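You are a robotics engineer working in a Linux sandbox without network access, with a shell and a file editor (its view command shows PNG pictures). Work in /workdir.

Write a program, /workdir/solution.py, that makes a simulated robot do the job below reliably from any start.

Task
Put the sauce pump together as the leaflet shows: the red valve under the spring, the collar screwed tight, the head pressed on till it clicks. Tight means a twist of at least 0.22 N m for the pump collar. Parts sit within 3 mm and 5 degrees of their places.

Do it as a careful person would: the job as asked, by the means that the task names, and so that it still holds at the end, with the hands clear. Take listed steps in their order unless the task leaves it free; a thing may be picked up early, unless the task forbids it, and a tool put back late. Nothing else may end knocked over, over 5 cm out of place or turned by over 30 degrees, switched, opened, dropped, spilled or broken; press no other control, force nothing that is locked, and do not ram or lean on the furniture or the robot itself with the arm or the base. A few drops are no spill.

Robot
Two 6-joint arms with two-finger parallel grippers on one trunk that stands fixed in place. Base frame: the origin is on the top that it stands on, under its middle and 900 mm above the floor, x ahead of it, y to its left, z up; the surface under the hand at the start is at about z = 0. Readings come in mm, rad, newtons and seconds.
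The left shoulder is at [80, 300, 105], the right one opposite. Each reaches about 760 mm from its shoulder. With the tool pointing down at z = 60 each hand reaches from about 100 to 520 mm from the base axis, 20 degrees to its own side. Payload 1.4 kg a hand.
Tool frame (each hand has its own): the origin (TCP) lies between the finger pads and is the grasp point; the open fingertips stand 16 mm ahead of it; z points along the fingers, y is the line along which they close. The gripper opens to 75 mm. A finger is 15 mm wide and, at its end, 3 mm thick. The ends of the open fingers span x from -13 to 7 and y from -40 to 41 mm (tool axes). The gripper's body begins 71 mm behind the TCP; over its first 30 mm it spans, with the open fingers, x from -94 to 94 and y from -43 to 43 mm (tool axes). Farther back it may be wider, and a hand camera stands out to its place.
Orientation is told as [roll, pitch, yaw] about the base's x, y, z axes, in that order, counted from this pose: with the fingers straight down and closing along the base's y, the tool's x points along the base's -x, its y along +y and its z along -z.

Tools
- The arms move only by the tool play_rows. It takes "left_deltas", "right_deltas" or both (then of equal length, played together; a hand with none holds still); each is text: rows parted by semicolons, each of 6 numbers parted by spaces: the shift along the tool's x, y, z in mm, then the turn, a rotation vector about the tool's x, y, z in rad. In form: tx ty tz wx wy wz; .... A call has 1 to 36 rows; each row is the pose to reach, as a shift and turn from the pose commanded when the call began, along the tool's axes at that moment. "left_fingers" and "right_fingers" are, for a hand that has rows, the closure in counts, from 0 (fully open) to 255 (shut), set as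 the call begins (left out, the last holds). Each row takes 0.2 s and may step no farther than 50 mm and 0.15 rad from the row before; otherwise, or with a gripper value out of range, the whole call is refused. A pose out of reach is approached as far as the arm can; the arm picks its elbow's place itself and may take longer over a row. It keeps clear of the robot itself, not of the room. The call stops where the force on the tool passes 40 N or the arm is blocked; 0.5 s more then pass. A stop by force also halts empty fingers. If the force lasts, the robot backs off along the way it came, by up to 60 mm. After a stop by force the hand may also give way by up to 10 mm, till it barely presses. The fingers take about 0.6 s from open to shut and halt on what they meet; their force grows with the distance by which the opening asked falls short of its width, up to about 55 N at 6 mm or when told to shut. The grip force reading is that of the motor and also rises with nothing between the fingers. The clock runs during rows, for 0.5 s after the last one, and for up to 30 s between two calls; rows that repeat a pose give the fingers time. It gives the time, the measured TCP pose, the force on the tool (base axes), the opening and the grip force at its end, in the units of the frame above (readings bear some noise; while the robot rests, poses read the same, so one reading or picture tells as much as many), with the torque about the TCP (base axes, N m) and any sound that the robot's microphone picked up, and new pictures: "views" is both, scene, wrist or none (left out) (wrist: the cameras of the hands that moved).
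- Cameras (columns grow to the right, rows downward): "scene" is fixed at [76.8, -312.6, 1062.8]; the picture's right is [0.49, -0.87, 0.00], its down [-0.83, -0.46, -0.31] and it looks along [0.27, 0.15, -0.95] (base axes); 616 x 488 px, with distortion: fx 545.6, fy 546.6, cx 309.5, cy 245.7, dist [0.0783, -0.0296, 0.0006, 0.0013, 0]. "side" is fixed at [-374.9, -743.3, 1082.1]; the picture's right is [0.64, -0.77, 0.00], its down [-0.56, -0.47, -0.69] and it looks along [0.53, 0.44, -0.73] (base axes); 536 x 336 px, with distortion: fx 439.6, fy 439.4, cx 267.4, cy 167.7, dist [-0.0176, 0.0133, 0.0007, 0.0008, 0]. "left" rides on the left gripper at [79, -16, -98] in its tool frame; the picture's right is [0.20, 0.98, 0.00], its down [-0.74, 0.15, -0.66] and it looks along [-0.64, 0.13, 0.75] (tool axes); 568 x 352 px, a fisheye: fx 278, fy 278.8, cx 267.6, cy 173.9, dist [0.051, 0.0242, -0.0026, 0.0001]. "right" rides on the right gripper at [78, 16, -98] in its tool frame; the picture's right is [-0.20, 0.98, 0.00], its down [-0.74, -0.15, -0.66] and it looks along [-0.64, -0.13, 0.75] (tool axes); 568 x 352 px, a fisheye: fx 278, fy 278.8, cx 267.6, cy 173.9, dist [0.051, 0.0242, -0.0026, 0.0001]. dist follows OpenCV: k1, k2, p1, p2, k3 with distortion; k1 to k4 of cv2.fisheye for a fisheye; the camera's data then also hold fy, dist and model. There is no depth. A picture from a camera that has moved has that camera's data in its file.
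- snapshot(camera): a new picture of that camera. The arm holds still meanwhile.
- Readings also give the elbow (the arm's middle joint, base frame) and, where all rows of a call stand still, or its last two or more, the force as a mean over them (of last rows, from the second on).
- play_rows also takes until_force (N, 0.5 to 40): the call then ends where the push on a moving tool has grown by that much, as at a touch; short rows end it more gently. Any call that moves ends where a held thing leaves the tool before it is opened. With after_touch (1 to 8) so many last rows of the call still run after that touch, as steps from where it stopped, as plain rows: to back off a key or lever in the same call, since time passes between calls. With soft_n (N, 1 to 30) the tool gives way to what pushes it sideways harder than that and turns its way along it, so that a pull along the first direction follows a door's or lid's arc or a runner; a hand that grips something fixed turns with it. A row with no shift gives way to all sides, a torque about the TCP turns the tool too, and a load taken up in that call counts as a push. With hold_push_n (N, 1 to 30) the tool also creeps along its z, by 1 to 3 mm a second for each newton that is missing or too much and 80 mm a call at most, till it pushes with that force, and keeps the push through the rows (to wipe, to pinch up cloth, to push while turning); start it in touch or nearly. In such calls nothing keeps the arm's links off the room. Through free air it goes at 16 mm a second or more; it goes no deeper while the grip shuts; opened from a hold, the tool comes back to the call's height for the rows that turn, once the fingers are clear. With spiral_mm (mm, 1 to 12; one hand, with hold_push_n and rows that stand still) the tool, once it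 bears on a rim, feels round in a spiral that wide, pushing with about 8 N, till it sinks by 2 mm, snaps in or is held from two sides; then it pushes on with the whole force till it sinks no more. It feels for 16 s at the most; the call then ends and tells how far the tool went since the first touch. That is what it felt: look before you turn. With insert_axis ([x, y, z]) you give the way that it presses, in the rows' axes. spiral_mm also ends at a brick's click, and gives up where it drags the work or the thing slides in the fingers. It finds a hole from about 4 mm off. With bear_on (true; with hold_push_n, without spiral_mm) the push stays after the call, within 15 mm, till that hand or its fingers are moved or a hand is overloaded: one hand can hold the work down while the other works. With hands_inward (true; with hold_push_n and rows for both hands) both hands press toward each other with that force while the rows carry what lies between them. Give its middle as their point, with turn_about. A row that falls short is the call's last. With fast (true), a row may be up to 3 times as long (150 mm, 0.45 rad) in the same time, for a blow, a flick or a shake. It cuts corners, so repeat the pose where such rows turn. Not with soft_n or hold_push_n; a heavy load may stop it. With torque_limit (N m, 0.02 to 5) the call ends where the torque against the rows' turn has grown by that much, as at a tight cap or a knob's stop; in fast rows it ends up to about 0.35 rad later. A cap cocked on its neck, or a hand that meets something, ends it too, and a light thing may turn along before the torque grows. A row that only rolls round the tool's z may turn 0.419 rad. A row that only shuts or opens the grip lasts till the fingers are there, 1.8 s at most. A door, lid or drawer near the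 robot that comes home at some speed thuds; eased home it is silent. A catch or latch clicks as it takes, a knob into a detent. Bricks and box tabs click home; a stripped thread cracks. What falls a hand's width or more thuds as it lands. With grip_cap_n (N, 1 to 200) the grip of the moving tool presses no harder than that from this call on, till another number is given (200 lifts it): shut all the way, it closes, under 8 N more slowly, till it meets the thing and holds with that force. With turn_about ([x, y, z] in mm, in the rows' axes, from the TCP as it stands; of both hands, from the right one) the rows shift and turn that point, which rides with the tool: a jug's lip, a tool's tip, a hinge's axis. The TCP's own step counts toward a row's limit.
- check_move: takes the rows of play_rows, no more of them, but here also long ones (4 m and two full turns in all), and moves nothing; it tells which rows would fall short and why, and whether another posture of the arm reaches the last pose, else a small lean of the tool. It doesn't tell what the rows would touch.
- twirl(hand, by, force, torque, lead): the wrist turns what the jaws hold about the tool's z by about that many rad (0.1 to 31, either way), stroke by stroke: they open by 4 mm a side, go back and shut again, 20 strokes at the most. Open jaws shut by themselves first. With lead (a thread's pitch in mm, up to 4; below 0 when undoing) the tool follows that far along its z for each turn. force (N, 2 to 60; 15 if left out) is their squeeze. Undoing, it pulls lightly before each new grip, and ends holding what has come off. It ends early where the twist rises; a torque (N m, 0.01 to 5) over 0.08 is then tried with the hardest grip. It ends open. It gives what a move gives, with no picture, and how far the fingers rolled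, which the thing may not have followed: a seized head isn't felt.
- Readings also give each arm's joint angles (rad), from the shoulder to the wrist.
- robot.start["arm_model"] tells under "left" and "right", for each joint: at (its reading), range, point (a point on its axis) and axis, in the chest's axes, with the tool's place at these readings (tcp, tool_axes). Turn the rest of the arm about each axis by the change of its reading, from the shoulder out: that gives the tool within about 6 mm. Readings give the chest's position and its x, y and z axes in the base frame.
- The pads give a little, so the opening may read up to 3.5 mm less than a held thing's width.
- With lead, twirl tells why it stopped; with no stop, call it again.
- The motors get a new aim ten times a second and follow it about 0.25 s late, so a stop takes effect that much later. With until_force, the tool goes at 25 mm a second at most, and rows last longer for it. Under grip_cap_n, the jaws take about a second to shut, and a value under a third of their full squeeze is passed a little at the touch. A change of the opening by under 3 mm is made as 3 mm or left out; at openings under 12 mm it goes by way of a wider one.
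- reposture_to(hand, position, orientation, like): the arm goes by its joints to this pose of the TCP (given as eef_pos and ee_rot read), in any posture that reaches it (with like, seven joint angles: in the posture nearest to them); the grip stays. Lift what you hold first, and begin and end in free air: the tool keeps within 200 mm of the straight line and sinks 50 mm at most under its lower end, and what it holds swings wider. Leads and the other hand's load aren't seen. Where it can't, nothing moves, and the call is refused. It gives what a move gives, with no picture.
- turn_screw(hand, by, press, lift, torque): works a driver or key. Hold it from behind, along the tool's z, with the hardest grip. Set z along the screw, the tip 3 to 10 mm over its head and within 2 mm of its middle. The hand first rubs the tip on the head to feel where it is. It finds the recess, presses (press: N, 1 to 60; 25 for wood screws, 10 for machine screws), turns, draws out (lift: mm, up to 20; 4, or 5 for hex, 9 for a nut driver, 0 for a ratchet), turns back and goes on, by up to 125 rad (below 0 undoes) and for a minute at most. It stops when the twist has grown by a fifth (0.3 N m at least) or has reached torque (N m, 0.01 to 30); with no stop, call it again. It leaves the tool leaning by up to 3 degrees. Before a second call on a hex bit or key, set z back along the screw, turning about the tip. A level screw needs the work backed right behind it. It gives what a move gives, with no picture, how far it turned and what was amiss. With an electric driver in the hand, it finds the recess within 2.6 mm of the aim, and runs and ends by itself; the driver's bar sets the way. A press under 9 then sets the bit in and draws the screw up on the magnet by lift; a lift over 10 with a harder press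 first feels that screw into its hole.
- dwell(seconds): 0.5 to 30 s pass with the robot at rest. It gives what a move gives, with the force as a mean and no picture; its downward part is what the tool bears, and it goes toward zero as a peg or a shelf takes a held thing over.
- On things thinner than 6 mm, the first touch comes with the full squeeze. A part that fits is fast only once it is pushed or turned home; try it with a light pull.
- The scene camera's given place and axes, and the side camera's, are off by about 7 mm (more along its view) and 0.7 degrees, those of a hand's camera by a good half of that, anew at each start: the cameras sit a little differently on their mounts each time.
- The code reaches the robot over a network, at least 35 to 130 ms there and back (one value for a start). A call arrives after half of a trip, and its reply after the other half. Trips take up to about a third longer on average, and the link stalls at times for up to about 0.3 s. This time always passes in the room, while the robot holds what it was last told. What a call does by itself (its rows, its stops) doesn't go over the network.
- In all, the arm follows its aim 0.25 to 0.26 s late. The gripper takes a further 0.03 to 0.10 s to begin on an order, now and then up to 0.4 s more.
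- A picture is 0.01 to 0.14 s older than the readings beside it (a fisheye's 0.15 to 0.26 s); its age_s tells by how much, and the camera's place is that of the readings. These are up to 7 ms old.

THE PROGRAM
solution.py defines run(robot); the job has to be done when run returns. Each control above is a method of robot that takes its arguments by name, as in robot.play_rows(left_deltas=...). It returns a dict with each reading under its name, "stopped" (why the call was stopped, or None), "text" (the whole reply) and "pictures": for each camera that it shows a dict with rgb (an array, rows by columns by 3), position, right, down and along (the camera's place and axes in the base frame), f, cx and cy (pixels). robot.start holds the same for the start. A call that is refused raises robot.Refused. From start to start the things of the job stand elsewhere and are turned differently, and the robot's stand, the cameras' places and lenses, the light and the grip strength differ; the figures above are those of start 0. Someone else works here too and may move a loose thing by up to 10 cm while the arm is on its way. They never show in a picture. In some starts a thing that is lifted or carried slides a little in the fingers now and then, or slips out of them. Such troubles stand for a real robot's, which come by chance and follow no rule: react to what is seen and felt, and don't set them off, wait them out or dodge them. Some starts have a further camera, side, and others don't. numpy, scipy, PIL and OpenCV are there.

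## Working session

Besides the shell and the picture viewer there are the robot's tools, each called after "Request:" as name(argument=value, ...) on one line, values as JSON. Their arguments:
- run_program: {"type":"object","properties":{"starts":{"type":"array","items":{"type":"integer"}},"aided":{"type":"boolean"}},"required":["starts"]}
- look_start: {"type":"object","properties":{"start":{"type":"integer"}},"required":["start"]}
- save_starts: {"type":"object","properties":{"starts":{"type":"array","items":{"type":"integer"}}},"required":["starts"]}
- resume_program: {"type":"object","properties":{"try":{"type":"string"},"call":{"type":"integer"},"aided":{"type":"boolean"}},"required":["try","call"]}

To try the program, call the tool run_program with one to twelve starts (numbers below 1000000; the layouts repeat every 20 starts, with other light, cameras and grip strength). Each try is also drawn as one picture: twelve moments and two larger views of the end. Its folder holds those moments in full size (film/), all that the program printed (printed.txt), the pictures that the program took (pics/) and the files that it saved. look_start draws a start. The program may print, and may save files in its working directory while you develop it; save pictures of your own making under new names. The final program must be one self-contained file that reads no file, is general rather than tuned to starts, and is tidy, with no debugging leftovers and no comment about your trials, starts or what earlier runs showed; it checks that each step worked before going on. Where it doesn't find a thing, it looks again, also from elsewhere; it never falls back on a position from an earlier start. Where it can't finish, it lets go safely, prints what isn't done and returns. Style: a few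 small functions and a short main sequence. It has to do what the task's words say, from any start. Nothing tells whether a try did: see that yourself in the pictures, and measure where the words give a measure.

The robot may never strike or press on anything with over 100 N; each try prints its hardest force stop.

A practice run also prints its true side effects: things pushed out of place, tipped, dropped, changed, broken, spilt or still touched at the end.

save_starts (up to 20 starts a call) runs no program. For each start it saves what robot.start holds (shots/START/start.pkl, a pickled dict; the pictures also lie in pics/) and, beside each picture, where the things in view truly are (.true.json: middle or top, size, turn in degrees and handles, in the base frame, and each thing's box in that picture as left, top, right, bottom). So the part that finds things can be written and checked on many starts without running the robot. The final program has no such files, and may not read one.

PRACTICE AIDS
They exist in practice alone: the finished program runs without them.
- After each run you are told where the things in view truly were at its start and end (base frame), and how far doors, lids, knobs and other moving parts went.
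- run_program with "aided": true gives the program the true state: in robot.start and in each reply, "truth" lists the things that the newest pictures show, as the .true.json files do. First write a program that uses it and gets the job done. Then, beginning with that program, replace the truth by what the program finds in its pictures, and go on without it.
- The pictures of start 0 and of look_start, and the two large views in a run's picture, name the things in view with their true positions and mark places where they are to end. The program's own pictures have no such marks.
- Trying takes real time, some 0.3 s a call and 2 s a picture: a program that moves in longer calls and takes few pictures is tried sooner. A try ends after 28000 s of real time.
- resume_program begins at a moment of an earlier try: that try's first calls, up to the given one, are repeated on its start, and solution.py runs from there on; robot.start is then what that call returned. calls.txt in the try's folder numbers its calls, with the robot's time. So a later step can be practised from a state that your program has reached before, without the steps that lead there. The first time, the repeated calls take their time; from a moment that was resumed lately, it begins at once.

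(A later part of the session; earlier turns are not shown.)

```bash
cd /workdir && cat src/c_see.py
```

```text
# ---------------------------------------------------------------- seeing

ANY = (-9, -8, 8, 9)
COLOURS = {  # for warmth, pinkness and brightness: where the likeness begins, is full, is still full, and ends
    "blue": ((-9, -8, -0.35, 0), ANY, ANY),
    "cream": ((0, 0.15, 0.44, 0.56), (-0.36, -0.24, -0.06, 0.03), (-0.9, -0.4, 8, 9)),
    "pale": ((-0.35, -0.1, 0.42, 0.56), (-0.36, -0.24, 0.06, 0.15), (-0.9, -0.4, 8, 9)),
    "white": ((-0.25, -0.03, 0.15, 0.33), (-0.2, -0.09, 0.02, 0.12), (-0.5, -0.05, 8, 9)),
    "red": (ANY, (0.2, 0.55, 8, 9), ANY),
    "yellow": (ANY, (-9, -8, -0.45, -0.22), ANY),
    "brown": ((0.03, 0.25, 8, 9), (-0.05, 0.06, 0.35, 0.55), (-9, -8, 0.1, 0.5)),
    "black": ((-0.42, -0.15, 0.17, 0.42), (-0.22, -0.09, 0.07, 0.17), (-9, -8, -0.25, 0.2)),
    "coil": ((-9, -8, 0.35, 0.7), (-0.3, -0.15, 0.08, 0.2), ANY),
    "hole": (ANY, ANY, (-9, -8, -2.5, 0.8)),
    "steel": (ANY, ANY, ANY)}
STEPS = {"coil": 0.6, "hole": 0.12}  # these are told by a fall of their likeness across the edge


def ramp(value, low, high):
    return np.clip((value - low) / (high - low), 0, 1)


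def blur(image, width):
    return cv2.GaussianBlur(image.astype(np.float32), (0, 0), width)


@lru_cache(maxsize=9)
def brightness(view):
    return (view.picture["rgb"].astype(np.float32) / 255) ** 1.5


@lru_cache(maxsize=32)
def likeness(view, colour):
    """For each pixel, from 0 to 1, how well it could be a surface of that colour; a coil is told by its glitter."""
    balanced = blur(view.picture["rgb"] * view.balance, 2.5 if colour == "coil" else 0.7)
    red, green, blue = np.moveaxis(np.log((balanced + 8) / 128), -1, 0)
    shares = [np.interp(measure, knots, (0, 1, 1, 0))
              for measure, knots in zip((red - blue, red + blue - 2 * green, green), COLOURS[colour])]
    if colour == "coil":
        grey = blur(np.sqrt(view.picture["rgb"].mean(2) / 255), 0.5)
        closed, opened = (cv2.morphologyEx(grey, kind, np.ones((7, 7))) for kind in (cv2.MORPH_CLOSE, cv2.MORPH_OPEN))
        glitter = blur(closed - opened, 1)
        shares.append(ramp(glitter + cv2.morphologyEx(glitter, cv2.MORPH_OPEN, np.ones((6, 6))), 0.04, 0.26))
    return np.prod(shares, axis=0).astype(np.float32)


def shown(view, points, covers):
    """Whether the points lie in the picture with none of the covers before them."""
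    pixels, (rows, columns, _) = view.project(points), view.picture["rgb"].shape
    inside = (pixels > 3).all(-1) & (pixels < [columns - 4, rows - 4]).all(-1)
    for cover in covers + hands(view):
        inside[inside] = ~cover.hides(place(view.pose), points[inside])
    return inside


@dataclass
class Edges:
    """Points of a thing's outline in one picture: their places in the thing's frame, their pixels and outward normals,
    the length of outline that each stands for, and from 0 to 1 how much the picture looks like that edge at OFFSETS."""
    local: np.ndarray
    pixels: np.ndarray
    normals: np.ndarray
    lengths: np.ndarray
    signs: np.ndarray

    def moves(self, view, pose, camera=None):
        """By how many pixels each point moves outwards when the thing takes this pose."""
        return ((view.project(apply(pose, self.local), camera) - self.pixels) * self.normals).sum(-1)


def edge_signs(view, colour, pixels, normals, offsets):
    lines, beside = pixels[:, None] + offsets[:, None] * normals[:, None], normals[:, None, ::-1] * [1, -1]
    inside, outside = (sample(likeness(view, colour), lines + k * normals[:, None]) for k in (-2, 2))
    gate = ramp(inside - outside, 0, STEPS[colour]) if colour in STEPS else inside * (1 - 0.6 * outside)
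    image = likeness(view, colour) if colour == "coil" else brightness(view)
    profiles = sum(sample(image, lines + k * beside) for k in (-1, 0, 1)).reshape(*inside.shape, -1) / 3
    change = norm(np.gradient(profiles, 0.5, axis=1), axis=-1) / (norm(profiles, axis=-1) + 0.3)
    crest = cv2.dilate(np.nan_to_num(change), np.ones((1, 7)))
    return np.nan_to_num(gate * (change / (crest + 1e-6)) ** 2 * crest / (crest + 0.025))


def find_edges(view, thing, covers, offsets):
    found = [(np.zeros((0, 3)), np.zeros((0, 2)), np.zeros((0, 2)), np.zeros(0), np.zeros((0, len(offsets))))]
    for colour, local, outwards, along in thing.outline(place(view.pose)):
        points, outwards, along = apply(thing.pose, local), outwards @ thing.pose[:3, :3].T, along @ thing.pose[:3, :3].T
        kept = shown(view, points, covers) & shown(view, points + 1.5 * unit(outwards), covers)
        if kept.any():
            pixels, normals = pixels_across(view, points[kept], outwards[kept], unit(along[kept]))
            lengths = norm(view.project((points + along)[kept]) - pixels, axis=1)
            found.append((local[kept], pixels, normals, lengths, edge_signs(view, colour, pixels, normals, offsets)))
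    return Edges(*map(np.concatenate, zip(*found)))


def fit(views, thing, freedoms, covers, scales=(1, 0.3), slack=0.6):
    """The pose near the thing's own in which its outline best lies on edges in the pictures, and what share of it does.

    Each freedom is a row of shift and turn, in the thing's frame, by about which the pose may be off;
    the pictures may disagree by about slack mm."""
    random, best = np.random.default_rng(0), np.zeros(len(freedoms))
    for scale in scales:
        if not views:
            return thing.pose, 0.0
        poses = thing.pose @ from_row((best + 0.01 * np.eye(len(best) + 1, len(best), -1)) @ freedoms)
        nearest = min(norm(place(view.pose) - place(poses[0])) / view.picture["f"] for view in views)
        spread = max(norm(to_row(from_row(freedoms))[:, :3], axis=1).max(), 40 * abs(freedoms[:, 3:]).max())
        count = int(np.clip(5 * scale * spread / nearest, 10, 160))
        edges = [find_edges(view, thing.at(poses[0]), covers, np.arange(-count, count + 1) / 2) for view in views]
        slopes = 200 * np.hstack([edge.moves(view, poses[1:]) for edge, view in zip(edges, views)]).astype(np.float32)
        lengths, signs = np.hstack([edge.lengths for edge in edges]), np.vstack([edge.signs for edge in edges])
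        if lengths.sum() < 20:
            return poses[0], 0.0
        steps, middles = np.zeros((1, len(best))), np.arange(len(signs)) * signs.shape[1] + count + 0.5
        for noise in scale * 0.55 ** np.arange(7):
            width = max(0.25 * noise * np.median(norm(slopes, axis=0)), slack / nearest)
            soft = cv2.GaussianBlur(cv2.dilate(signs, np.ones((1, 2 * int(width) + 1))), (0, 1), width + 0.3)
            tries = steps[random.integers(len(steps), size=500)] + noise * random.normal(size=(500, len(best)))
            tries = np.vstack([steps, tries])
            totals = soft.take((middles + np.clip(tries.astype(np.float32) @ slopes, -count, count)).astype(int)) @ lengths
            order = np.argsort(1.5 * ((best + tries) ** 2).sum(1) - totals)[:15]
            steps = tries[order]
        best = best + steps[0]
    return thing.pose @ from_row(best @ freedoms), totals[order[0]] / (lengths.sum() + 30)


def freedoms(shifts, turns, pivot=0 * Z, axes=np.eye(3)):
    """Shifts along three axes and turns about them in degrees, with the turns about the pivot; all in a thing's frame."""
    turned = np.array(turns)[:, None] * DEG * axes
    rows = np.block([[np.array(shifts)[:, None] * axes, 0 * axes], [np.cross(pivot, turned), turned]])
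    return rows[rows.any(1)]


def glimpse(view, thing, point, covers, reach=3.0, sway=0.0):
    """The pose of a thing as this one picture shows it, and how well it fits; it may sway about a point of its own."""
    ray = unit(place(thing.pose @ shift(point)) - place(view.pose))
    across = unit(np.cross(Z, ray))
    axes = np.array([across, np.cross(ray, across), ray]) @ thing.pose[:3, :3]
    square = thing.name in ("crock", "lid")
    loose = np.vstack([freedoms((reach, reach, 1 + square), (0, 0, sway), point, axes), freedoms(0 * Z, 1.5 * square * Z, point)])
    return fit([view], thing, loose, covers, (1, 0.4, 0.15), 0.2)


def outline_errors(view, thing, covers, spread):
    """Finds a thing's outline within about spread mm; returns its errors, in spreads, as a function of its and the camera's pose."""
    reach = max(1.5, spread * view.picture["f"] / norm(place(thing.pose) - place(view.pose)))
    offsets = np.arange(-2 * reach - 2, 2 * reach + 2.1, 0.5)
    edges = find_edges(view, thing, covers, offsets)
    found, strength = strongest_step(edges.signs, offsets, reach)
    return lambda pose, camera: ramp(strength, 0.1, 0.5) / reach * (edges.moves(view, pose, camera) - found)


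def fit_pair(views, things, looses, points, covers, wide=1.0, riding=False):
    """The poses of a part and of what it goes on that two pictures agree on, each with how well it fits.

    The looses are their freedoms, and the points lie where they matter. If riding, the part follows the other thing."""
    def state(x):
        own, other, camera = (from_row(some @ loose) for some, loose in zip(np.split(x, cuts), looses))
        poses = [things[0].pose @ own, things[1].pose @ other]
        poses[0] = poses[1] @ inv(things[1].pose) @ poses[0] if riding else poses[0]
        return poses, [views[0].pose, second @ camera]

    def residuals(x):
        poses, cameras = state(x)
        return 0.4 * np.concatenate([errors(poses[j], cameras[k]) for (k, j), errors in outlines.items()])

    looses = [*looses, freedoms((2.5, 2.5, 2.5), (0.3, 0.3, 0.3), 170 * Z)]
    cuts, second, outlines = np.cumsum([len(loose) for loose in looses[:2]]), views[1].pose, {}
    x, scores = np.zeros(sum(map(len, looses))), np.zeros((2, 2))
    for reach, (k, j) in itertools.product((wide, 0.4), ((0, 1), (1, 1), (0, 0), (1, 0))):
        poses, cameras = state(x)
        views[1].move_to(cameras[1])
        around, sway = covers + [things[1 - j].at(poses[1 - j])], abs(looses[j][:, 3:]).max() / DEG
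        seen, scores[k, j] = glimpse(views[k], things[j].at(poses[j]), points[j], around, reach * (1.5 + 1.5 * j), reach * sway)
        outlines[k, j] = outline_errors(views[k], things[j].at(seen), around, 0.7)
        x = robust_step(residuals, x)
    views[1].move_to(second)
    return [*zip(state(x)[0], scores.mean(0))]


def find_board(scene):
    points = np.transpose(grid(np.arange(50, 650, 5), np.arange(-650, 650, 5), [BOARD_TOP]))
    blue = np.nan_to_num(sample(likeness(scene, "blue"), scene.project(points))).reshape(120, -1)
    middle = points[cv2.blur(blue, (124, 52), borderType=cv2.BORDER_CONSTANT).argmax()]
    board = Thing("board", BOARD, shift(middle * [1, 1, 0]))
    pose, score = fit([scene], board, freedoms((25, 25, 15), (0, 0, 3)), [])
    if score < 0.15:
        raise Trouble("the board is not in sight")
    return board.at(shift(-pose[2, 3] * Z) @ pose)


def resting(part, pose, board):
    """The pose, raised or lowered until the part just lies on the board or the top."""
    points = apply(pose, np.vstack([solid.skin for solid in part.solids]))
    floor = BOARD_TOP * (board.distance(points * [1, 1, 0] + 6 * Z) < 0)
    return shift((floor - points[:, 2]).max() * Z) @ pose


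def likely_places(views, part, board, covers):
    """Where over the board and beside it the pictures agree on the part's colour, the best first."""
    body, step = part.solids[0], 4
    size = np.ptp(body.corners, axis=0)
    flat = apply(board.pose, np.transpose(grid(np.arange(-220, 210, step), np.arange(-400, 400, step), [0])))
    votes = []
    for height in np.linspace(size.min() / 2, BOARD_TOP + body.centre[2], 3):
        points = flat + height * Z
        seen = np.array([shown(view, points, covers) / norm(points - place(view.pose), axis=1) for view in views])
        likes = np.nan_to_num([sample(likeness(view, body.colour), view.project(points)) for view in views])
        share = ((seen * likes).sum(0) / (seen.sum(0) + 0.002)).reshape(-1, 200)
        votes.append(blur(share ** 2, size[0] / 5 / step) - 0.7 * blur(share ** 2, size[0] / step))
    votes = np.max(votes, axis=0)
    peaks = ((votes == cv2.dilate(votes, np.ones((int(size[0] / step) | 1,) * 2))) & (votes > 0.02)).ravel()
    for cover in covers:
        peaks[peaks] = cover.distance(flat[peaks] + (BOARD_TOP + 7) * Z) > 4
    order = np.argsort(-votes.ravel()[peaks])
    return flat[peaks][order], votes.ravel()[peaks][order]


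def best_views(views, point, covers, count):
    seeing = [view for view in views if shown(view, point[None], covers)[0]]
    return sorted(seeing, key=lambda view: norm(place(view.pose) - point) / view.picture["f"])[:count]


def ways_to_lie(part, point, board):
    """Poses in which a part may rest about here: upright, tipped over the board's rim, or on its side."""
    around = np.arange(12) * 30 * DEG
    spins = turn(Z, around[:3] if part.name in ("crock", "lid") else around if part.name == "head" else around[:1])
    turns, size = [spins], np.ptp(part.solids[0].corners, axis=0)
    rim, ahead, left = board.distance(point + np.array([0 * X, X, Y]) + 6 * Z)
    if size[0] < 60 and size[2] < 30 and -8 < rim < size[0] / 2:
        turns.append(turn(unit(np.array([rim - left, ahead - rim, 0])), 24 * DEG) @ spins)
    if part.turns == 24:
        turns.append(turn(Z, around[:6] if part.reversible else around) @ turn(Y, (72 if size[2] > 60 else 90) * DEG))
    return [resting(part, shift(point) @ turned @ shift(-part.solids[0].centre), board) for turned in np.vstack(turns)]


def refit(views, part, pose, board, covers, reach=4.0):
    """Fits a part's pose to the nearest pictures; it is taken to lie flat unless it fits much better aslant."""
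    views, covers = best_views(views, place(pose @ shift(part.middle)), covers, 8), covers + [board]
    pose, score = fit(views, part.at(pose), freedoms([reach] * 3, (8, 8, 8 * (part.turns < 24)), part.middle), covers)
    level = turn(unit(np.cross(Z, pose[:3, 2])) @ pose[:3, :3], -wrap(tilt(pose), 90 * DEG))
    flat = resting(part, pose @ shift(part.middle) @ level @ shift(-part.middle), board)
    spin = 5 * (part.turns < 24 or abs(flat[2, 2]) < 0.5)
    flat, flat_score = fit(views, part.at(flat), freedoms((reach / 2, reach / 2, 1), spin * Z, part.middle, flat[:3, :3]), covers)
    return (flat, flat_score) if flat_score > 0.88 * score else (pose, 0.88 * score)


def find(views, part, board, covers):
    """Poses that the part may be in, each with how well it fits, the best first."""
    size = np.ptp(part.solids[0].corners, axis=0)
    places, votes = likely_places(views, part, board, covers)
    loose, found = freedoms(np.clip(size / 4, 4, 25), (10, 10, 15 * (part.turns < 24)), part.middle), []
    for point, vote in zip(places[:8], votes):
        if vote < 0.25 * votes[0] or any(score > 0.47 for _, score in found):
            break
        near = best_views(views, point + (BOARD_TOP + part.middle[2]) * Z, covers, 5)
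        rough = [fit(near, part.at(pose), loose, covers + [board], (1, 0.4)) for pose in ways_to_lie(part, point, board)]
        fine = [refit(views, part, pose, board, covers, size.max() / 20 + 2) for pose, _ in best_first(rough)[:2]]
        found.append(best_first(fine)[0])
    return best_first(found)


def find_near(views, part, poses, covers):
    """The best fit of a part near any of these poses."""
    loose = freedoms((2, 2, 4), (4, 4, 10 * (part.turns < 24)), part.middle)
    return best_first([fit(best_views(views, place(pose @ shift(part.length * Z)), covers, 6), part.at(pose), loose, covers)
                       for pose in poses])[0]


def best_first(fits):
    return sorted(fits, key=lambda result: -result[1])


def label_shares(views, crock, covers):
    """For each of the crock's four sides, how much of a dark label's border the pictures show there; NaN if they cannot."""
    around = unit(np.transpose(grid([0], np.linspace(-1, 1, 12), np.linspace(-1, 1, 12))))
    border, shares = around / abs(around).max(1, keepdims=True), []
    for side in crock.pose @ turn(Z, np.arange(4) * 90 * DEG):
        inner, outer = (apply(side, [57, 0, 53] + border * size) for size in ([0, 30, 18], [0, 44, 32]))
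        steps = [np.zeros(0)]
        for view in (view for view in views if unit(place(view.pose) - place(side @ shift(53 * Z))) @ side[:3, 0] > 0.3):
            inside, outside = (sample(blur(view.picture["rgb"][..., 1], 0.7), view.project(points)) for points in (inner, outer))
            steps.append(ramp(outside / (inside + 1), 1.15, 1.5)[shown(view, inner, covers) & shown(view, outer, covers)])
        shares.append(np.hstack(steps).mean() if len(np.hstack(steps)) > 70 else np.nan)
    return np.array(shares)
```

```bash
cd /workdir && cat src/d_calib.py src/e_plan.py
```

```text
# ---------------------------------------------------------------- calibration

# Looks over the top for the left arm, mirrored for the right: x, y, z, then heading, lean and roll in degrees.
LOOKS = [(250, 280, 230, 0, 35, 0), (370, 330, 200, -35, 30, 0), (380, 120, 250, -10, 40, 25),
         (260, 60, 170, -60, 15, 0), (330, -60, 190, -30, 35, -25), (270, 170, 220, 10, 50, 0),
         (340, 180, 160, -55, 25, 30), (300, 40, 240, -10, 35, -30)]
# Straight edges of a finger in the tool's frame, y counted from its inner face: start, end, outward direction.
FINGER_EDGES = np.array([[(5.94, 2.6, 14.53), (6.57, 6.93, -12.85), Y], [(6.57, 6.93, -12.85), (7.23, 16.75, -38), Y],
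                         [(5.94, 0, 14.53), (5.94, 2.6, 14.53), Z], [(-6.11, 0, 14.53), (-18.63, 0, 0.53), -Y],
                         [(-18.63, 0, 0.53), (-57.09, 2.13, -45), -Y]])
ARM_SPREAD = np.array([0.01, 0.012, 0.012, 0.04, 0.04, 0.04, 2.5, 2.5, 3.5, 0.004, 0.004, 0.004, 0.003, 2, 2, 1.2])
SCENE_SPREAD = np.array([7, 7, 15, 0.01, 0.01, 0.01])
STRAY_SPREAD = np.array([0.05, 0.1, 0.1, 0.1, 0.1, 0.1]) * DEG
BOARD_SPREAD = np.array([30, 30, 0.01, 1e-5, 1e-5, 0.05])


def finger_edge_errors(arm, views):
    """Finds the open fingers in an arm's pictures; returns their pixel errors as a function of the mount's error."""
    grey = np.quantile([view.picture["rgb"].mean(2) for view in views], 0.7, axis=0)
    image = cv2.GaussianBlur(np.minimum(grey / 255, 0.7) ** 2.2, (0, 0), 0.7).astype(np.float32)
    edges = [(start + share * (end - start) + views[0].hands[arm.name][1] / 2 * Y, outwards, unit(end - start))
             for start, end, outwards in FINGER_EDGES for share in np.linspace(0.15, 0.85, 2 + int(norm(end - start) / 4))]
    points, outwards, along = np.moveaxis(np.concatenate([edges, np.array(edges) * [1, -1, 1]]), 1, 0)
    mount_error = np.zeros(6)
    for spread in (12, 8, 5, 3, 2, 1.5):
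        pixels, normals = pixels_across(views[0], points, outwards, along, arm.drawn_mount @ from_row(mount_error))
        offsets = np.arange(-2.5 * spread - 1, 2.5 * spread + 1.1, 0.5)
        profiles = sample(image, pixels[:, None] + offsets[:, None] * normals[:, None])
        found, strength = strongest_step(np.gradient(profiles, axis=1), offsets, spread)
        weights = np.minimum(strength / 0.01, 1) * 3 / spread

        def errors(error, pixels=pixels, normals=normals, found=found, weights=weights):
            moved = views[0].project(points, arm.drawn_mount @ from_row(error)) - pixels
            return weights * ((moved * normals).sum(1) - found)

        mount_error = ARM_SPREAD[6:12] * robust_step(lambda x: errors(x * ARM_SPREAD[6:12]), mount_error / ARM_SPREAD[6:12])
    return errors


def match_features(views):
    """Indices of two views and the two rays, for each feature that both of them show."""
    sift, features, matches = cv2.SIFT_create(contrastThreshold=0.015), [], []
    for view in views:
        brightest = np.max([other.picture["rgb"].mean(2) for other in views if other.camera == view.camera], axis=0)
        beside_fingers = cv2.erode((brightest > 110).astype(np.uint8), np.ones((11, 11)))
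        grey = cv2.cvtColor(view.picture["rgb"], cv2.COLOR_RGB2GRAY)
        spots, codes = sift.detectAndCompute(grey, None if view.camera == "scene" else beside_fingers)
        features.append((view.rays(cv2.KeyPoint_convert(spots) - 0.25), np.sqrt(codes / codes.sum(1, keepdims=True))))
    for i, j in itertools.combinations(range(len(views)), 2):
        distance = 1 - features[i][1] @ features[j][1].T
        partner, nearest = distance.argmin(1), np.partition(distance, 1, axis=1)
        clear = (nearest[:, 0] < 0.6 * nearest[:, 1]) & (distance.argmin(0)[partner] == np.arange(len(partner)))
        matches += [(i, j, features[i][0][k], features[j][0][partner[k]]) for k in np.nonzero(clear)[0]]
    return [np.array(column) for column in zip(*matches)]


def ray_errors(cameras, matches):
    """For each matched feature: by how many pixels its two rays miss each other."""
    first, second, u, v = matches
    u, v = np.einsum("nab,nb->na", cameras[first, :3, :3], u), np.einsum("nab,nb->na", cameras[second, :3, :3], v)
    base = place(cameras[second]) - place(cameras[first])
    a, b = np.cross(base, u), np.cross(base, v)
    return 278 * (a * v).sum(1) / np.sqrt((a * a).sum(1) + (b * b).sum(1))


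def calibrate(rig, views, board):
    """Finds the errors of arms and cameras that make all pictures agree; corrects the views and the board."""
    spreads = [ARM_SPREAD, ARM_SPREAD, SCENE_SPREAD, BOARD_SPREAD, np.tile(STRAY_SPREAD, len(views))]
    fingers = [finger_edge_errors(arm, [view for view in views if view.camera == name]) for name, arm in rig.arms.items()]
    matches, first_board = match_features(views), board.pose
    joints = {name: np.array([view.joints[name] for view in views]) for name in rig.arms}
    drawn = np.array([camera_pose(view.picture) for view in views])

    def state(scaled):
        *arms, scene, moved, stray = np.split(scaled * np.concatenate(spreads), np.cumsum([len(s) for s in spreads[:-1]]))
        models = {name: ArmModel(arm.side, arm.drawn_mount, error) for (name, arm), error in zip(rig.arms.items(), arms)}
        poses = {name: model.tool(joints[name] + stray.reshape(-1, 6)) @ model.mount for name, model in models.items()}
        poses["scene"] = drawn @ from_row(scene)
        cameras = np.array([poses[view.camera][k] for k, view in enumerate(views)])
        return models, scene, cameras, first_board @ from_row(moved)

    def residuals(scaled):
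        models, _, cameras, board_pose = state(scaled)
        mounts = [errors(model.error[6:12]) for errors, model in zip(fingers, models.values())]
        edges = [errors(board_pose, camera) for errors, camera in zip(rims, cameras)]
        return np.concatenate([ray_errors(cameras, matches) / tolerance, *mounts, *edges])

    scaled = np.zeros(sum(map(len, spreads)))
    for tolerance, edge_spread in ((30, 0), (12, 0), (5, 0), (2.5, 0), (2, 8), (2, 4), (1.5, 2), (1.5, 1)):
        rims = [outline_errors(view, board, [], edge_spread) for view in views if edge_spread]
        scaled = robust_step(residuals, scaled)
        models, rig.scene_error, cameras, board.pose = state(scaled)
        for view, camera in zip(views, cameras):
            view.pose = camera
            view.hands = {name: (model.tool(view.joints[name]), view.hands[name][1]) for name, model in models.items()}
    for name, arm in rig.arms.items():
        arm.model = models[name]


def balance_colours(rig, views, board):
    """Sets each camera's gains so that the board looks the same to all."""
    points = apply(board.pose, np.transpose(grid(np.arange(-120, 121, 8), np.arange(-300, 301, 8), [BOARD_TOP])))
    for camera, gains in rig.balance.items():
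        colours = np.vstack([sample(blur(view.picture["rgb"], 1), view.project(points[shown(view, points, [])]))
                             for view in views if view.camera == camera])
        gains[:] = BOARD_COLOUR / np.median(colours[colours[:, 2] > 1.15 * colours[:, 0] + 3], axis=0)
    likeness.cache_clear()
# ---------------------------------------------------------------- planning

TIGHT = 0.42  # the twist that is given to the collar, in N m
BACK_OFF, LIFT, SPARE = 55.0, 35.0, 18.0  # the way in along the fingers, the way up, and the opening beyond a part's width
HOVER = 5.0  # how high over a rim a part is lined up with it
GRAZING = -100
SPINS = turn(Z, np.arange(0, 360, 15) * DEG)


@dataclass
class Grasps:
    """Ways to hold a part, as arrays over heading and kind: the tool in the part's frame, the width held, and merit."""
    tools: np.ndarray
    widths: np.ndarray
    merits: np.ndarray


@cache
def grasps_of(part):
    """Across the part's axis at each of its grips and at any lean, and by its two ends."""
    kinds = [(height, width, lean, 0, rank) for rank, (height, width) in enumerate(part.grips) for lean in range(-145, 146, 10)]
    kinds += [(part.middle[2], part.length, 90, roll, 4) for roll in (-90, 90) if part.length < 50]
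    height, width, lean, roll, rank = np.array(kinds, float).T
    tools = SPINS[:, None] @ tool_pose(height[:, None] * Z, 0, lean * DEG, roll * DEG) @ shift(-PINCH)
    widths = np.tile(width, (len(SPINS), 1))
    unlike = len(SPINS) // part.turns
    gaps = clearance(hand(tools[:unlike].reshape(-1, 4, 4), widths[:unlike].reshape(-1, 1) + 3), [part.at(np.eye(4))], 1.0)
    return Grasps(tools, widths, np.float32(np.where(np.resize(gaps, widths.shape) > 0.7, -rank, -np.inf)))


def ease(arm, stations, wanted, obstacles):
    """How comfortably the arm takes all stations, each a pair of tool poses and openings; -inf where it cannot,
    and far below zero where it might graze something."""
    joints = [arm.model.solve(tools[wanted]) for tools, _ in stations]
    slack = np.min([room(q) for q in joints], axis=0)
    gaps = np.where(slack > 0.04, 10.0, -9)
    for q, (_, openings) in zip(joints, stations):
        open_ = gaps > -3
        if open_.any():
            movers = limbs(arm, q[open_], np.minimum(openings[wanted][open_, None], 75))
            gaps[open_] = np.minimum(gaps[open_], clearance(movers, obstacles, 10.0))
    scores = np.full(wanted.shape, -np.inf, np.float32)
    scores[wanted] = np.where(gaps > -3, np.minimum(slack, 0.3) / 0.1 + gaps / 2 + GRAZING * (gaps < 3) * (1.3 - gaps / 20), -np.inf)
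    return scores


def ease_at_rest(arms, pose, grasps, obstacles):
    """For each arm and grasp: the ease of taking a part up from this pose, or of setting it down there."""
    tools, opening = pose @ grasps.tools, grasps.widths + SPARE
    stations = [(tools @ shift(-back * Z), opening + 75 * (back > 30)) for back in (0, 10, 22, BACK_OFF)]
    stations.append((shift(LIFT * Z) @ tools, grasps.widths))
    lean = np.pi - tilt(tools)
    wanted = np.isfinite(grasps.merits).any(0) & (lean < 50 * DEG + place(tools)[..., 2] / 150)
    return np.array([ease(arm, stations, wanted, obstacles) - abs(lean - 20 * DEG) / (30 * DEG) for arm in arms], np.float32)


def lowest_hold(part, tools):
    """How far down on the pump the part can be carried, with the tool held like this in the part's frame."""
    fingertips = apply(tools, FINGER[:6])[..., 2].min(-1)
    return np.maximum(part.seat, (part.mouth if part.peg else part.seat) + 1.5 - fingertips)


def arrival(part):
    """The height on the pump to which a part is brought before it is looked at."""
    return part.mouth + 16 + part.gates[0].blocked / 2


def steep(arm, grasps):
    """Whether the hand's camera looks down on the part rather than at its side."""
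    return unit(place(grasps.tools @ arm.model.mount - grasps.tools @ shift(PINCH)))[..., 2] > np.cos(38 * DEG)


def ease_at_pump(arms, part, crock, grasps, obstacles):
    """The same for putting it on the pump. It is better if the hand's camera sees what the part goes into, and if
    the other arm can look along the line on which the fingers close, as a part may swing about that line."""
    height, lean = lowest_hold(part, grasps.tools), np.pi - tilt(grasps.tools)
    low, high = crock @ shift(height[..., None] * Z) @ grasps.tools, crock @ shift(arrival(part) * Z) @ grasps.tools
    opening = grasps.widths + SPARE
    stations = [(low, opening), (high, grasps.widths), (low @ shift(-BACK_OFF * Z), opening)]
    wanted = np.isfinite(grasps.merits) & (height <= part.free) & (lean < 110 * DEG) & (abs(grasps.tools[..., 2, 1]) < 0.5)
    below = place(inv(grasps.tools @ arms[0].model.mount) @ shift(-12 * Z))
    unseen = ramp(abs(np.arctan2(below[..., 1], below[..., 2])), 28 * DEG, 36 * DEG)
    merits = -abs(lean - 20 * DEG) / (20 * DEG) - 3 * steep(arms[0], grasps) - 4 * unseen
    return np.array([ease(arm, stations, wanted, obstacles) + merits
                     + 3 * abs(low[..., :2, 1] @ unit(place(crock)[:2] - [80, -300 * arm.side])) for arm in arms], np.float32)


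def spun(eases):
    """The eases for each of the SPINS that the part may be given."""
    return np.array([np.roll(eases, -k, -2) for k in range(len(SPINS))])


def same_poses(part, pose):
    return [pose] + part.reversible * [pose @ shift(2 * part.middle) @ turn(X, np.pi)]


@dataclass
class Carry:
    """One taking up and setting down: the part as it lies and as it is to lie, and the tool in its frame."""
    score: float
    arm: Arm
    start: np.ndarray
    end: np.ndarray
    tool: np.ndarray
    width: float


def best_carry(arms, grasps, starts, taking, ends, putting):
    """Taking and putting hold the eases at each of the starts and ends."""
    scores = np.array(taking)[:, None] + putting + grasps.merits
    start, end, arm, *grasp = np.unravel_index(scores.argmax(), scores.shape)
    return Carry(scores.max(), arms[arm], starts[start], ends[end], grasps.tools[tuple(grasp)], grasps.widths[tuple(grasp)])


def stops_at(spot, arms, part, board, grasps, obstacles):
    """Ways to leave a part at a spot: upright, tipped so that it falls upright, or on its side.

    For each: its poses over all spins, the ease of putting it so, and of taking it up again."""
    def eases(way):
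        pose = resting(part, shift(spot) @ way @ shift(-part.middle), board)
        fits = clearance([part.at(pose @ SPINS)], obstacles) > 1
        return pose @ SPINS, spun(ease_at_rest(arms, pose, grasps, obstacles)) + np.float32(np.where(fits, 0, -np.inf))[:, None, None, None]

    poses, upright = eases(np.eye(4))
    stops = [(poses, upright + 6, upright)]
    for spin in SPINS[::3]:
        if part.length < 30:
            stops.append((*eases(spin @ turn(Y, 30 * DEG) @ inv(spin)), upright))
        if part.name != "lid":
            poses, lying = eases(spin @ turn(Y, -90 * DEG))
            stops.append((poses, lying - 2, lying))
    return stops


def free_spots(part, board, things):
    """Places on the board with room all round for the part and a hand, the roomiest first."""
    spots = apply(board.pose, np.transpose(grid(np.arange(-80, 81, 20), np.arange(-250, 251, 25), [BOARD_TOP])))
    gaps = np.min([thing.distance(spots + 14 * Z) for thing in things if thing.name not in ("top", "board")], axis=0)
    gaps, chosen = np.minimum(gaps, 90) - norm(spots - place(part.pose), axis=1) / 20, []
    for spot in spots[np.argsort(-gaps)]:
        if all(norm(spot - other) > 90 for other in chosen):
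            chosen.append(spot)
    return chosen[:3]


def axis_grasps(arms, crock, heights, opening, obstacles):
    """For each arm and lean: the tool poses all round the pump at the first height, and its ease at all heights."""
    for arm, lean in itertools.product(arms, (15, 22, 30)):
        tools = [crock @ tool_pose(height * Z, np.arange(72) * 5 * DEG, lean * DEG) @ shift(-PINCH) for height in heights]
        stations = [(poses, np.full(72, opening)) for poses in (*tools, tools[0] @ shift(-BACK_OFF * Z))]
        yield arm, tools[0], ease(arm, stations, np.ones(72, bool), obstacles)


def route(arm, goal, obstacles):
    """Joints to pass on a free way to the goal: straight, or raised at the shoulder, or by ever wider detours."""
    def gaps(path):
        movers = limbs(arm, path, arm.opening() if arm.load else 75)
        if arm.load:
            movers.append(arm.load.at(arm.model.tool(path) @ arm.hold))
        return clearance(movers, obstacles, 30.0)

    def free(a, b):
        path = arm.between(a, b, 12)
        from_ends = norm(place(arm.model.tool(path))[:, None] - place(arm.model.tool(ends)), axis=-1)
        needed = np.minimum((np.minimum(at_ends, 22) - 3 + 0.12 * from_ends).min(1), 25)
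        return room(path).min() > min(0.02, room(a) - 0.01) and (gaps(path) >= needed).all()

    ends, random = np.array([arm.joints(), goal]), np.random.default_rng(0)
    at_ends, trees = gaps(ends), [[[ends[0]]], [[goal]]]
    if free(*ends):
        return [goal]
    for attempt in range(240):
        own, other = trees[attempt % 2], trees[1 - attempt % 2]
        way = own[random.integers(len(own)) * (attempt > 20)]
        stop = way[-1] - min(0.12 * (attempt // 2 + 1), 0.6) * np.eye(6)[1] if attempt < 10 else \
            way[-1] + random.normal([0, -0.2, 0, 0, 0, 0], 0.3)
        if free(way[-1], stop):
            own.append(way + [stop])
            for rest in sorted(other, key=lambda rest: norm(rest[-1] - stop))[:3]:
                if free(stop, rest[-1]):
                    return (own[-1] + rest[::-1])[::1 - 2 * (attempt % 2)][1:]
    raise NoWay(f"the {arm.name} arm has no free way")


def lookouts(arm, target, distances, aside):
    """Joints from which the arm's camera sees a point just beyond its fingertips, or that far to their side; with the camera's places."""
    heading, lean, roll, distance = grid(np.arange(0, 360, 12) * DEG, np.arange(5, 70, 10) * DEG,
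                                         np.arange(-100, 101, 50) * DEG, distances)
    eye = place(arm.model.mount)
    joints = arm.model.solve(tool_pose(target, heading, lean, roll) @ shift(-eye - distance[:, None] * unit(55 * Z + aside * Y - eye)))
    joints = joints[room(joints) > 0.08]
    return joints, place(arm.model.tool(joints) @ arm.model.mount)
```

```bash
cd /workdir && cat src/f_job.py src/h_main.py
```

```text
# ---------------------------------------------------------------- the work top

BERTHS = (1.3, 1.6, 2, 2.5, 3)  # ever wider berths to give the other arm, until the robot is content


def parked(arm):
    return solve_joints(arm.side, tool_pose([60, 560 * arm.side, 240], 90 * DEG * arm.side, 25 * DEG))


class Bench:
    """What is known of the work top and of the pump so far, and ways to learn more."""

    def __init__(self, robot):
        self.rig, self.parts = Rig(robot), pump_parts()
        self.arms, self.crock = list(self.rig.arms.values()), self.parts["crock"]
        self.board, self.views, self.fixtures, self.fitted = None, [], [], []

    def covers(self, *without):
        return [part for part in self.parts.values() if part.pose is not None and part not in without]

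    def things(self, *without, pump=0.5):
        """All that the arms keep clear of, the pump by this berth; while a part is missing, it may stand anywhere."""
        missing = [part.length for part in self.parts.values() if part.pose is None]
        unknown = [Thing("unknown", [box((-230, 200), (-400, 400), (0, max(missing) + 18))], self.board.pose, 0.6)] if missing else []
        known = [replace(part, berth=pump) if part in self.fitted else part for part in self.covers(*without)]
        return self.fixtures + unknown + known

    def obstacles(self, arm, berth, then=()):
        """These and the other arm, where it is and where it goes then."""
        other = self.rig.other(arm)
        pieces = [Thing("upper arm", UPPER_ARM_SOLIDS, other.model.links(other.joints())[0])]
        pieces += [piece for joints in (other.joints(), *then) for piece in limbs(other, joints, other.opening())]
        return self.things(arm.load, pump=1.0) + [replace(piece, berth=berth) for piece in pieces]

    def travel(self, arm, joints):
        for berth in BERTHS:
            way = route(arm, joints, self.obstacles(arm, berth))
            if self.rig.allows(arm, way):
                break
        arm.swing(*way, opening=None if arm.load else 75)

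    def park(self, *arms):
        for arm in arms:
            if abs(arm.joints() - parked(arm)).max() > 0.1:
                self.travel(arm, parked(arm))

    def look(self, camera):
        self.views.append(self.rig.look(camera))
        return self.views[-1]

    def take_post(self, arm, target, down, near, side=None, then=()):
        """Sets the arm's camera on the target, as nearly as may be that many degrees above it, that near, and on that
        side; it leaves the other arm room to go through the joints in then."""
        options = [lookouts(arm, target, near + np.array([0, 30, 60, 100, 150]), aside) for aside in (0, -150, 150)]
        joints, eyes = map(np.concatenate, zip(*options))
        lines = unit(eyes - target)
        costs = abs(np.arcsin(lines[:, 2]) / DEG - down) / 15 + norm(eyes - target, axis=1) / 70 + abs(joints[:, 5]) / 4
        costs[len(options[0][0]):] += 1
        if side is not None:
            costs += 4 * norm(unit(lines[:, :2]) - unit(side[:2]), axis=1)
        for cover in self.obstacles(arm, 1):
            costs += 5 * cover.hides(target, eyes) * (cover.distance(target[None]) > 6)
        joints = joints[np.argsort(costs)]
        for berth in BERTHS:
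            obstacles = self.obstacles(arm, berth, then)
            while len(joints) and not (clear := clearance(limbs(arm, joints[:60], 75), obstacles, 26.0) > 25).any():
                joints = joints[60:]
            if len(joints):
                post, joints = joints[clear.argmax()], joints[clear.argmax() + 1:]
                with suppress(NoWay):
                    way = route(arm, post, self.obstacles(arm, berth))
                    if self.rig.allows(arm, way, then):
                        arm.swing(*way, opening=75)
                        return True
        return False

    def look_round(self, target, down=45, near=190):
        """Takes two near pictures of a place, from the left and from the right."""
        for side in (1, -1):
            arm = self.arms[int(target[1] + 170 * side < 0)]
            self.park(self.rig.other(arm))
            if self.take_post(arm, target, down, near, side * Y - 0.8 * X):
                self.look(arm.name)

    def calibrate(self):
        for arm in self.arms:
            heading = -arm.side * arm.joints()[0]
            raised = tool_pose(place(shift([60, 300 * arm.side, 240]) @ turn(Z, heading) @ shift(280 * X)), heading, 25 * DEG)
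            arm.swing(solve_joints(arm.side, raised), parked(arm), opening=75)
        self.board = find_board(self.look("scene"))
        for arm in self.arms:
            looks = np.array(LOOKS) * [1, arm.side, 1, arm.side * DEG, DEG, arm.side * DEG]
            stops = solve_joints(arm.side, tool_pose(looks[:, :3], *looks[:, 3:].T))
            for joints in stops:
                arm.swing(joints)
                self.look(arm.name)
            arm.swing(stops[0], parked(arm))
        calibrate(self.rig, self.views, self.board)
        balance_colours(self.rig, self.views, self.board)
        self.fixtures = fixtures(self.board)

    def scan(self, down=55):
        """Takes pictures of the whole board from above."""
        self.park(*self.arms)
        self.look("scene")
        spots = place(self.board.pose @ shift(np.outer([270, 90, -90, -270], Y)))
        for arm in self.arms:
            for spot in spots[::arm.side]:
                if arm.side * spot[1] > -200 and self.take_post(arm, spot, down, 290):
                    self.look(arm.name)
            self.park(arm)

    def locate(self, part, hints=()):
        """Finds a part in the pictures so far; while they leave doubt, looks nearer and from elsewhere."""
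        part.pose = None
        for attempt, sure in enumerate((0.38, 0.32, 0.3, 0.27, 0.24)):
            found = find(self.views, part, self.board, self.covers())
            if len(hints):
                pose, score = find_near(self.views, part, hints, self.covers() + [self.board])
                found = best_first([(pose, 1.3 * score)] + [other for other in found if norm(place(other[0] - pose)) > 25])
            if found and found[0][1] > sure + 0.5 * max([score - 0.25 for _, score in found[1:]] + [0]):
                part.pose = found[0][0]
                return
            if attempt == 2 or not found:
                self.scan(35 + 8 * attempt)
            for pose, _ in found[:1 + (attempt > 0)]:
                self.look_round(place(pose @ shift(part.middle)), 55 - 6 * attempt)
        raise Trouble(f"the {part.name} is nowhere to be seen")

    def find_label(self):
        """Turns the crock's frame so that its x points to the label."""
        for _ in range(4):
            shares = label_shares(self.views, self.crock, self.covers(self.crock))
            guesses = np.where(np.isnan(shares), 0.33, shares)
            if np.sort(guesses)[-1] > np.sort(guesses)[-2] + 0.15:
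                self.move_pump(self.crock.pose @ turn(Z, guesses.argmax() * 90 * DEG) @ inv(self.crock.pose))
                self.rig.up = self.crock.pose[:3, 2]
                return
            for side in np.argsort(-guesses)[:2]:
                face = self.crock.pose @ turn(Z, side * 90 * DEG) @ shift([65, 0, 45])
                arm = self.arms[int(face[1, 3] + 400 * face[1, 0] < 0)]
                self.park(self.rig.other(arm))
                if self.take_post(arm, place(face), 35, 220, face[:3, 0]):
                    self.look(arm.name)
        raise Trouble("the crock's label is not to be seen")

    def survey(self):
        self.calibrate()
        self.scan()
        self.parts["plunger"].pose = self.board.pose @ shift(PLUNGER_SOCKET)
        for name in ("crock", "lid", "barrel", "collar", "head", "first ring", "second ring", "valve", "spring"):
            self.locate(self.parts[name])
        self.find_label()

    def find_again(self, part):
        """Looks how a part has come to lie that was just set down."""
        self.views.clear()
        self.look_round(place(part.pose @ shift(part.middle)), 55)
        self.locate(part, [part.pose])

    def survey_again(self, handled):
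        """Takes new pictures, and looks for the part that was handled last and for all that is no longer where it was."""
        hidden, hints = handled.name in SUNK and handled.pose is not None and self.on_pump(handled), []
        if not hidden:
            hints, handled.pose = [handled.pose] * (handled.pose is not None), None
        self.views.clear()
        self.scan()
        if self.fitted:
            self.find_pump()
        for part in self.covers(*self.fitted, handled, *[self.crock] * bool(self.fitted)):
            pose, score = refit(self.views, part, part.pose, self.board, self.covers(part))
            part.pose = None if score < 0.15 else pose if score > 0.3 else part.pose
        if self.crock.pose is None:
            self.locate(self.crock)
            self.find_label()
        heights = np.arange(handled.mouth, handled.mouth - handled.length / 2 if handled.name in SUNK else handled.seat - 7, -8)
        for part in self.parts.values():
            if part.pose is None:
                self.locate(part, hints + list(self.crock.pose @ shift(heights[:, None] * Z)) if part is handled else [])

    def find_pump(self):
        """Finds the crock with all that is on it, in case that it was moved."""
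        pump = replace(self.crock, solids=joined(self.crock, *(part for part in self.fitted if part.name not in SUNK)))
        before, others = self.crock.pose, self.covers(self.crock, *self.fitted)
        self.look_round(place(before @ shift(80 * Z)))
        pose, score = refit(self.views, pump, before, self.board, others)
        if score < 0.3:
            pose, score = best_first(find(self.views, pump, self.board, others) + [(pose, score)])[0]
        if score < 0.2:
            raise Trouble("the pump is not to be found")
        self.move_pump(pose @ turn(Z, -np.round(yaw(inv(before) @ pose) / (90 * DEG)) * 90 * DEG) @ inv(before))
        if norm(place(pose - before)) > 15:
            self.find_label()

    def on_pump(self, part):
        local = inv(self.crock.pose) @ part.pose
        return norm(local[:2, 3]) < 7 and abs(local[2, 2]) > 0.95 and part.seat - 15 < self.height(part) < part.mouth - 2.5

    def height(self, part):
        """Of the part's lower end, counted from the crock's underside."""
        return min((inv(self.crock.pose) @ pose)[2, 3] for pose in same_poses(part, part.pose))

    def move_pump(self, move):
        for part in {self.crock, *self.fitted}:
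            part.pose = move @ part.pose
# ---------------------------------------------------------------- the job

def stand_clear(bench):
    """Lets go of whatever is held and takes the hands away, as far as that can be done."""
    for step in (lambda: free_hands(bench), *(lambda arm=arm: bench.park(arm) for arm in bench.arms)):
        try:
            step()
        except Trouble as trouble:
            print(f"The hands may not be clear, as {trouble}.")


def run(robot):
    bench = Bench(robot)
    steps = list(bench.parts.values())[1:]
    try:
        bench.survey()
        for part in steps:
            mount(bench, part)
        print("The pump is together.")
    except Trouble as trouble:
        print(f"Stopping, as {trouble}. Not done: {', '.join(part.name for part in steps if part not in bench.fitted)}.")
    stand_clear(bench)
```

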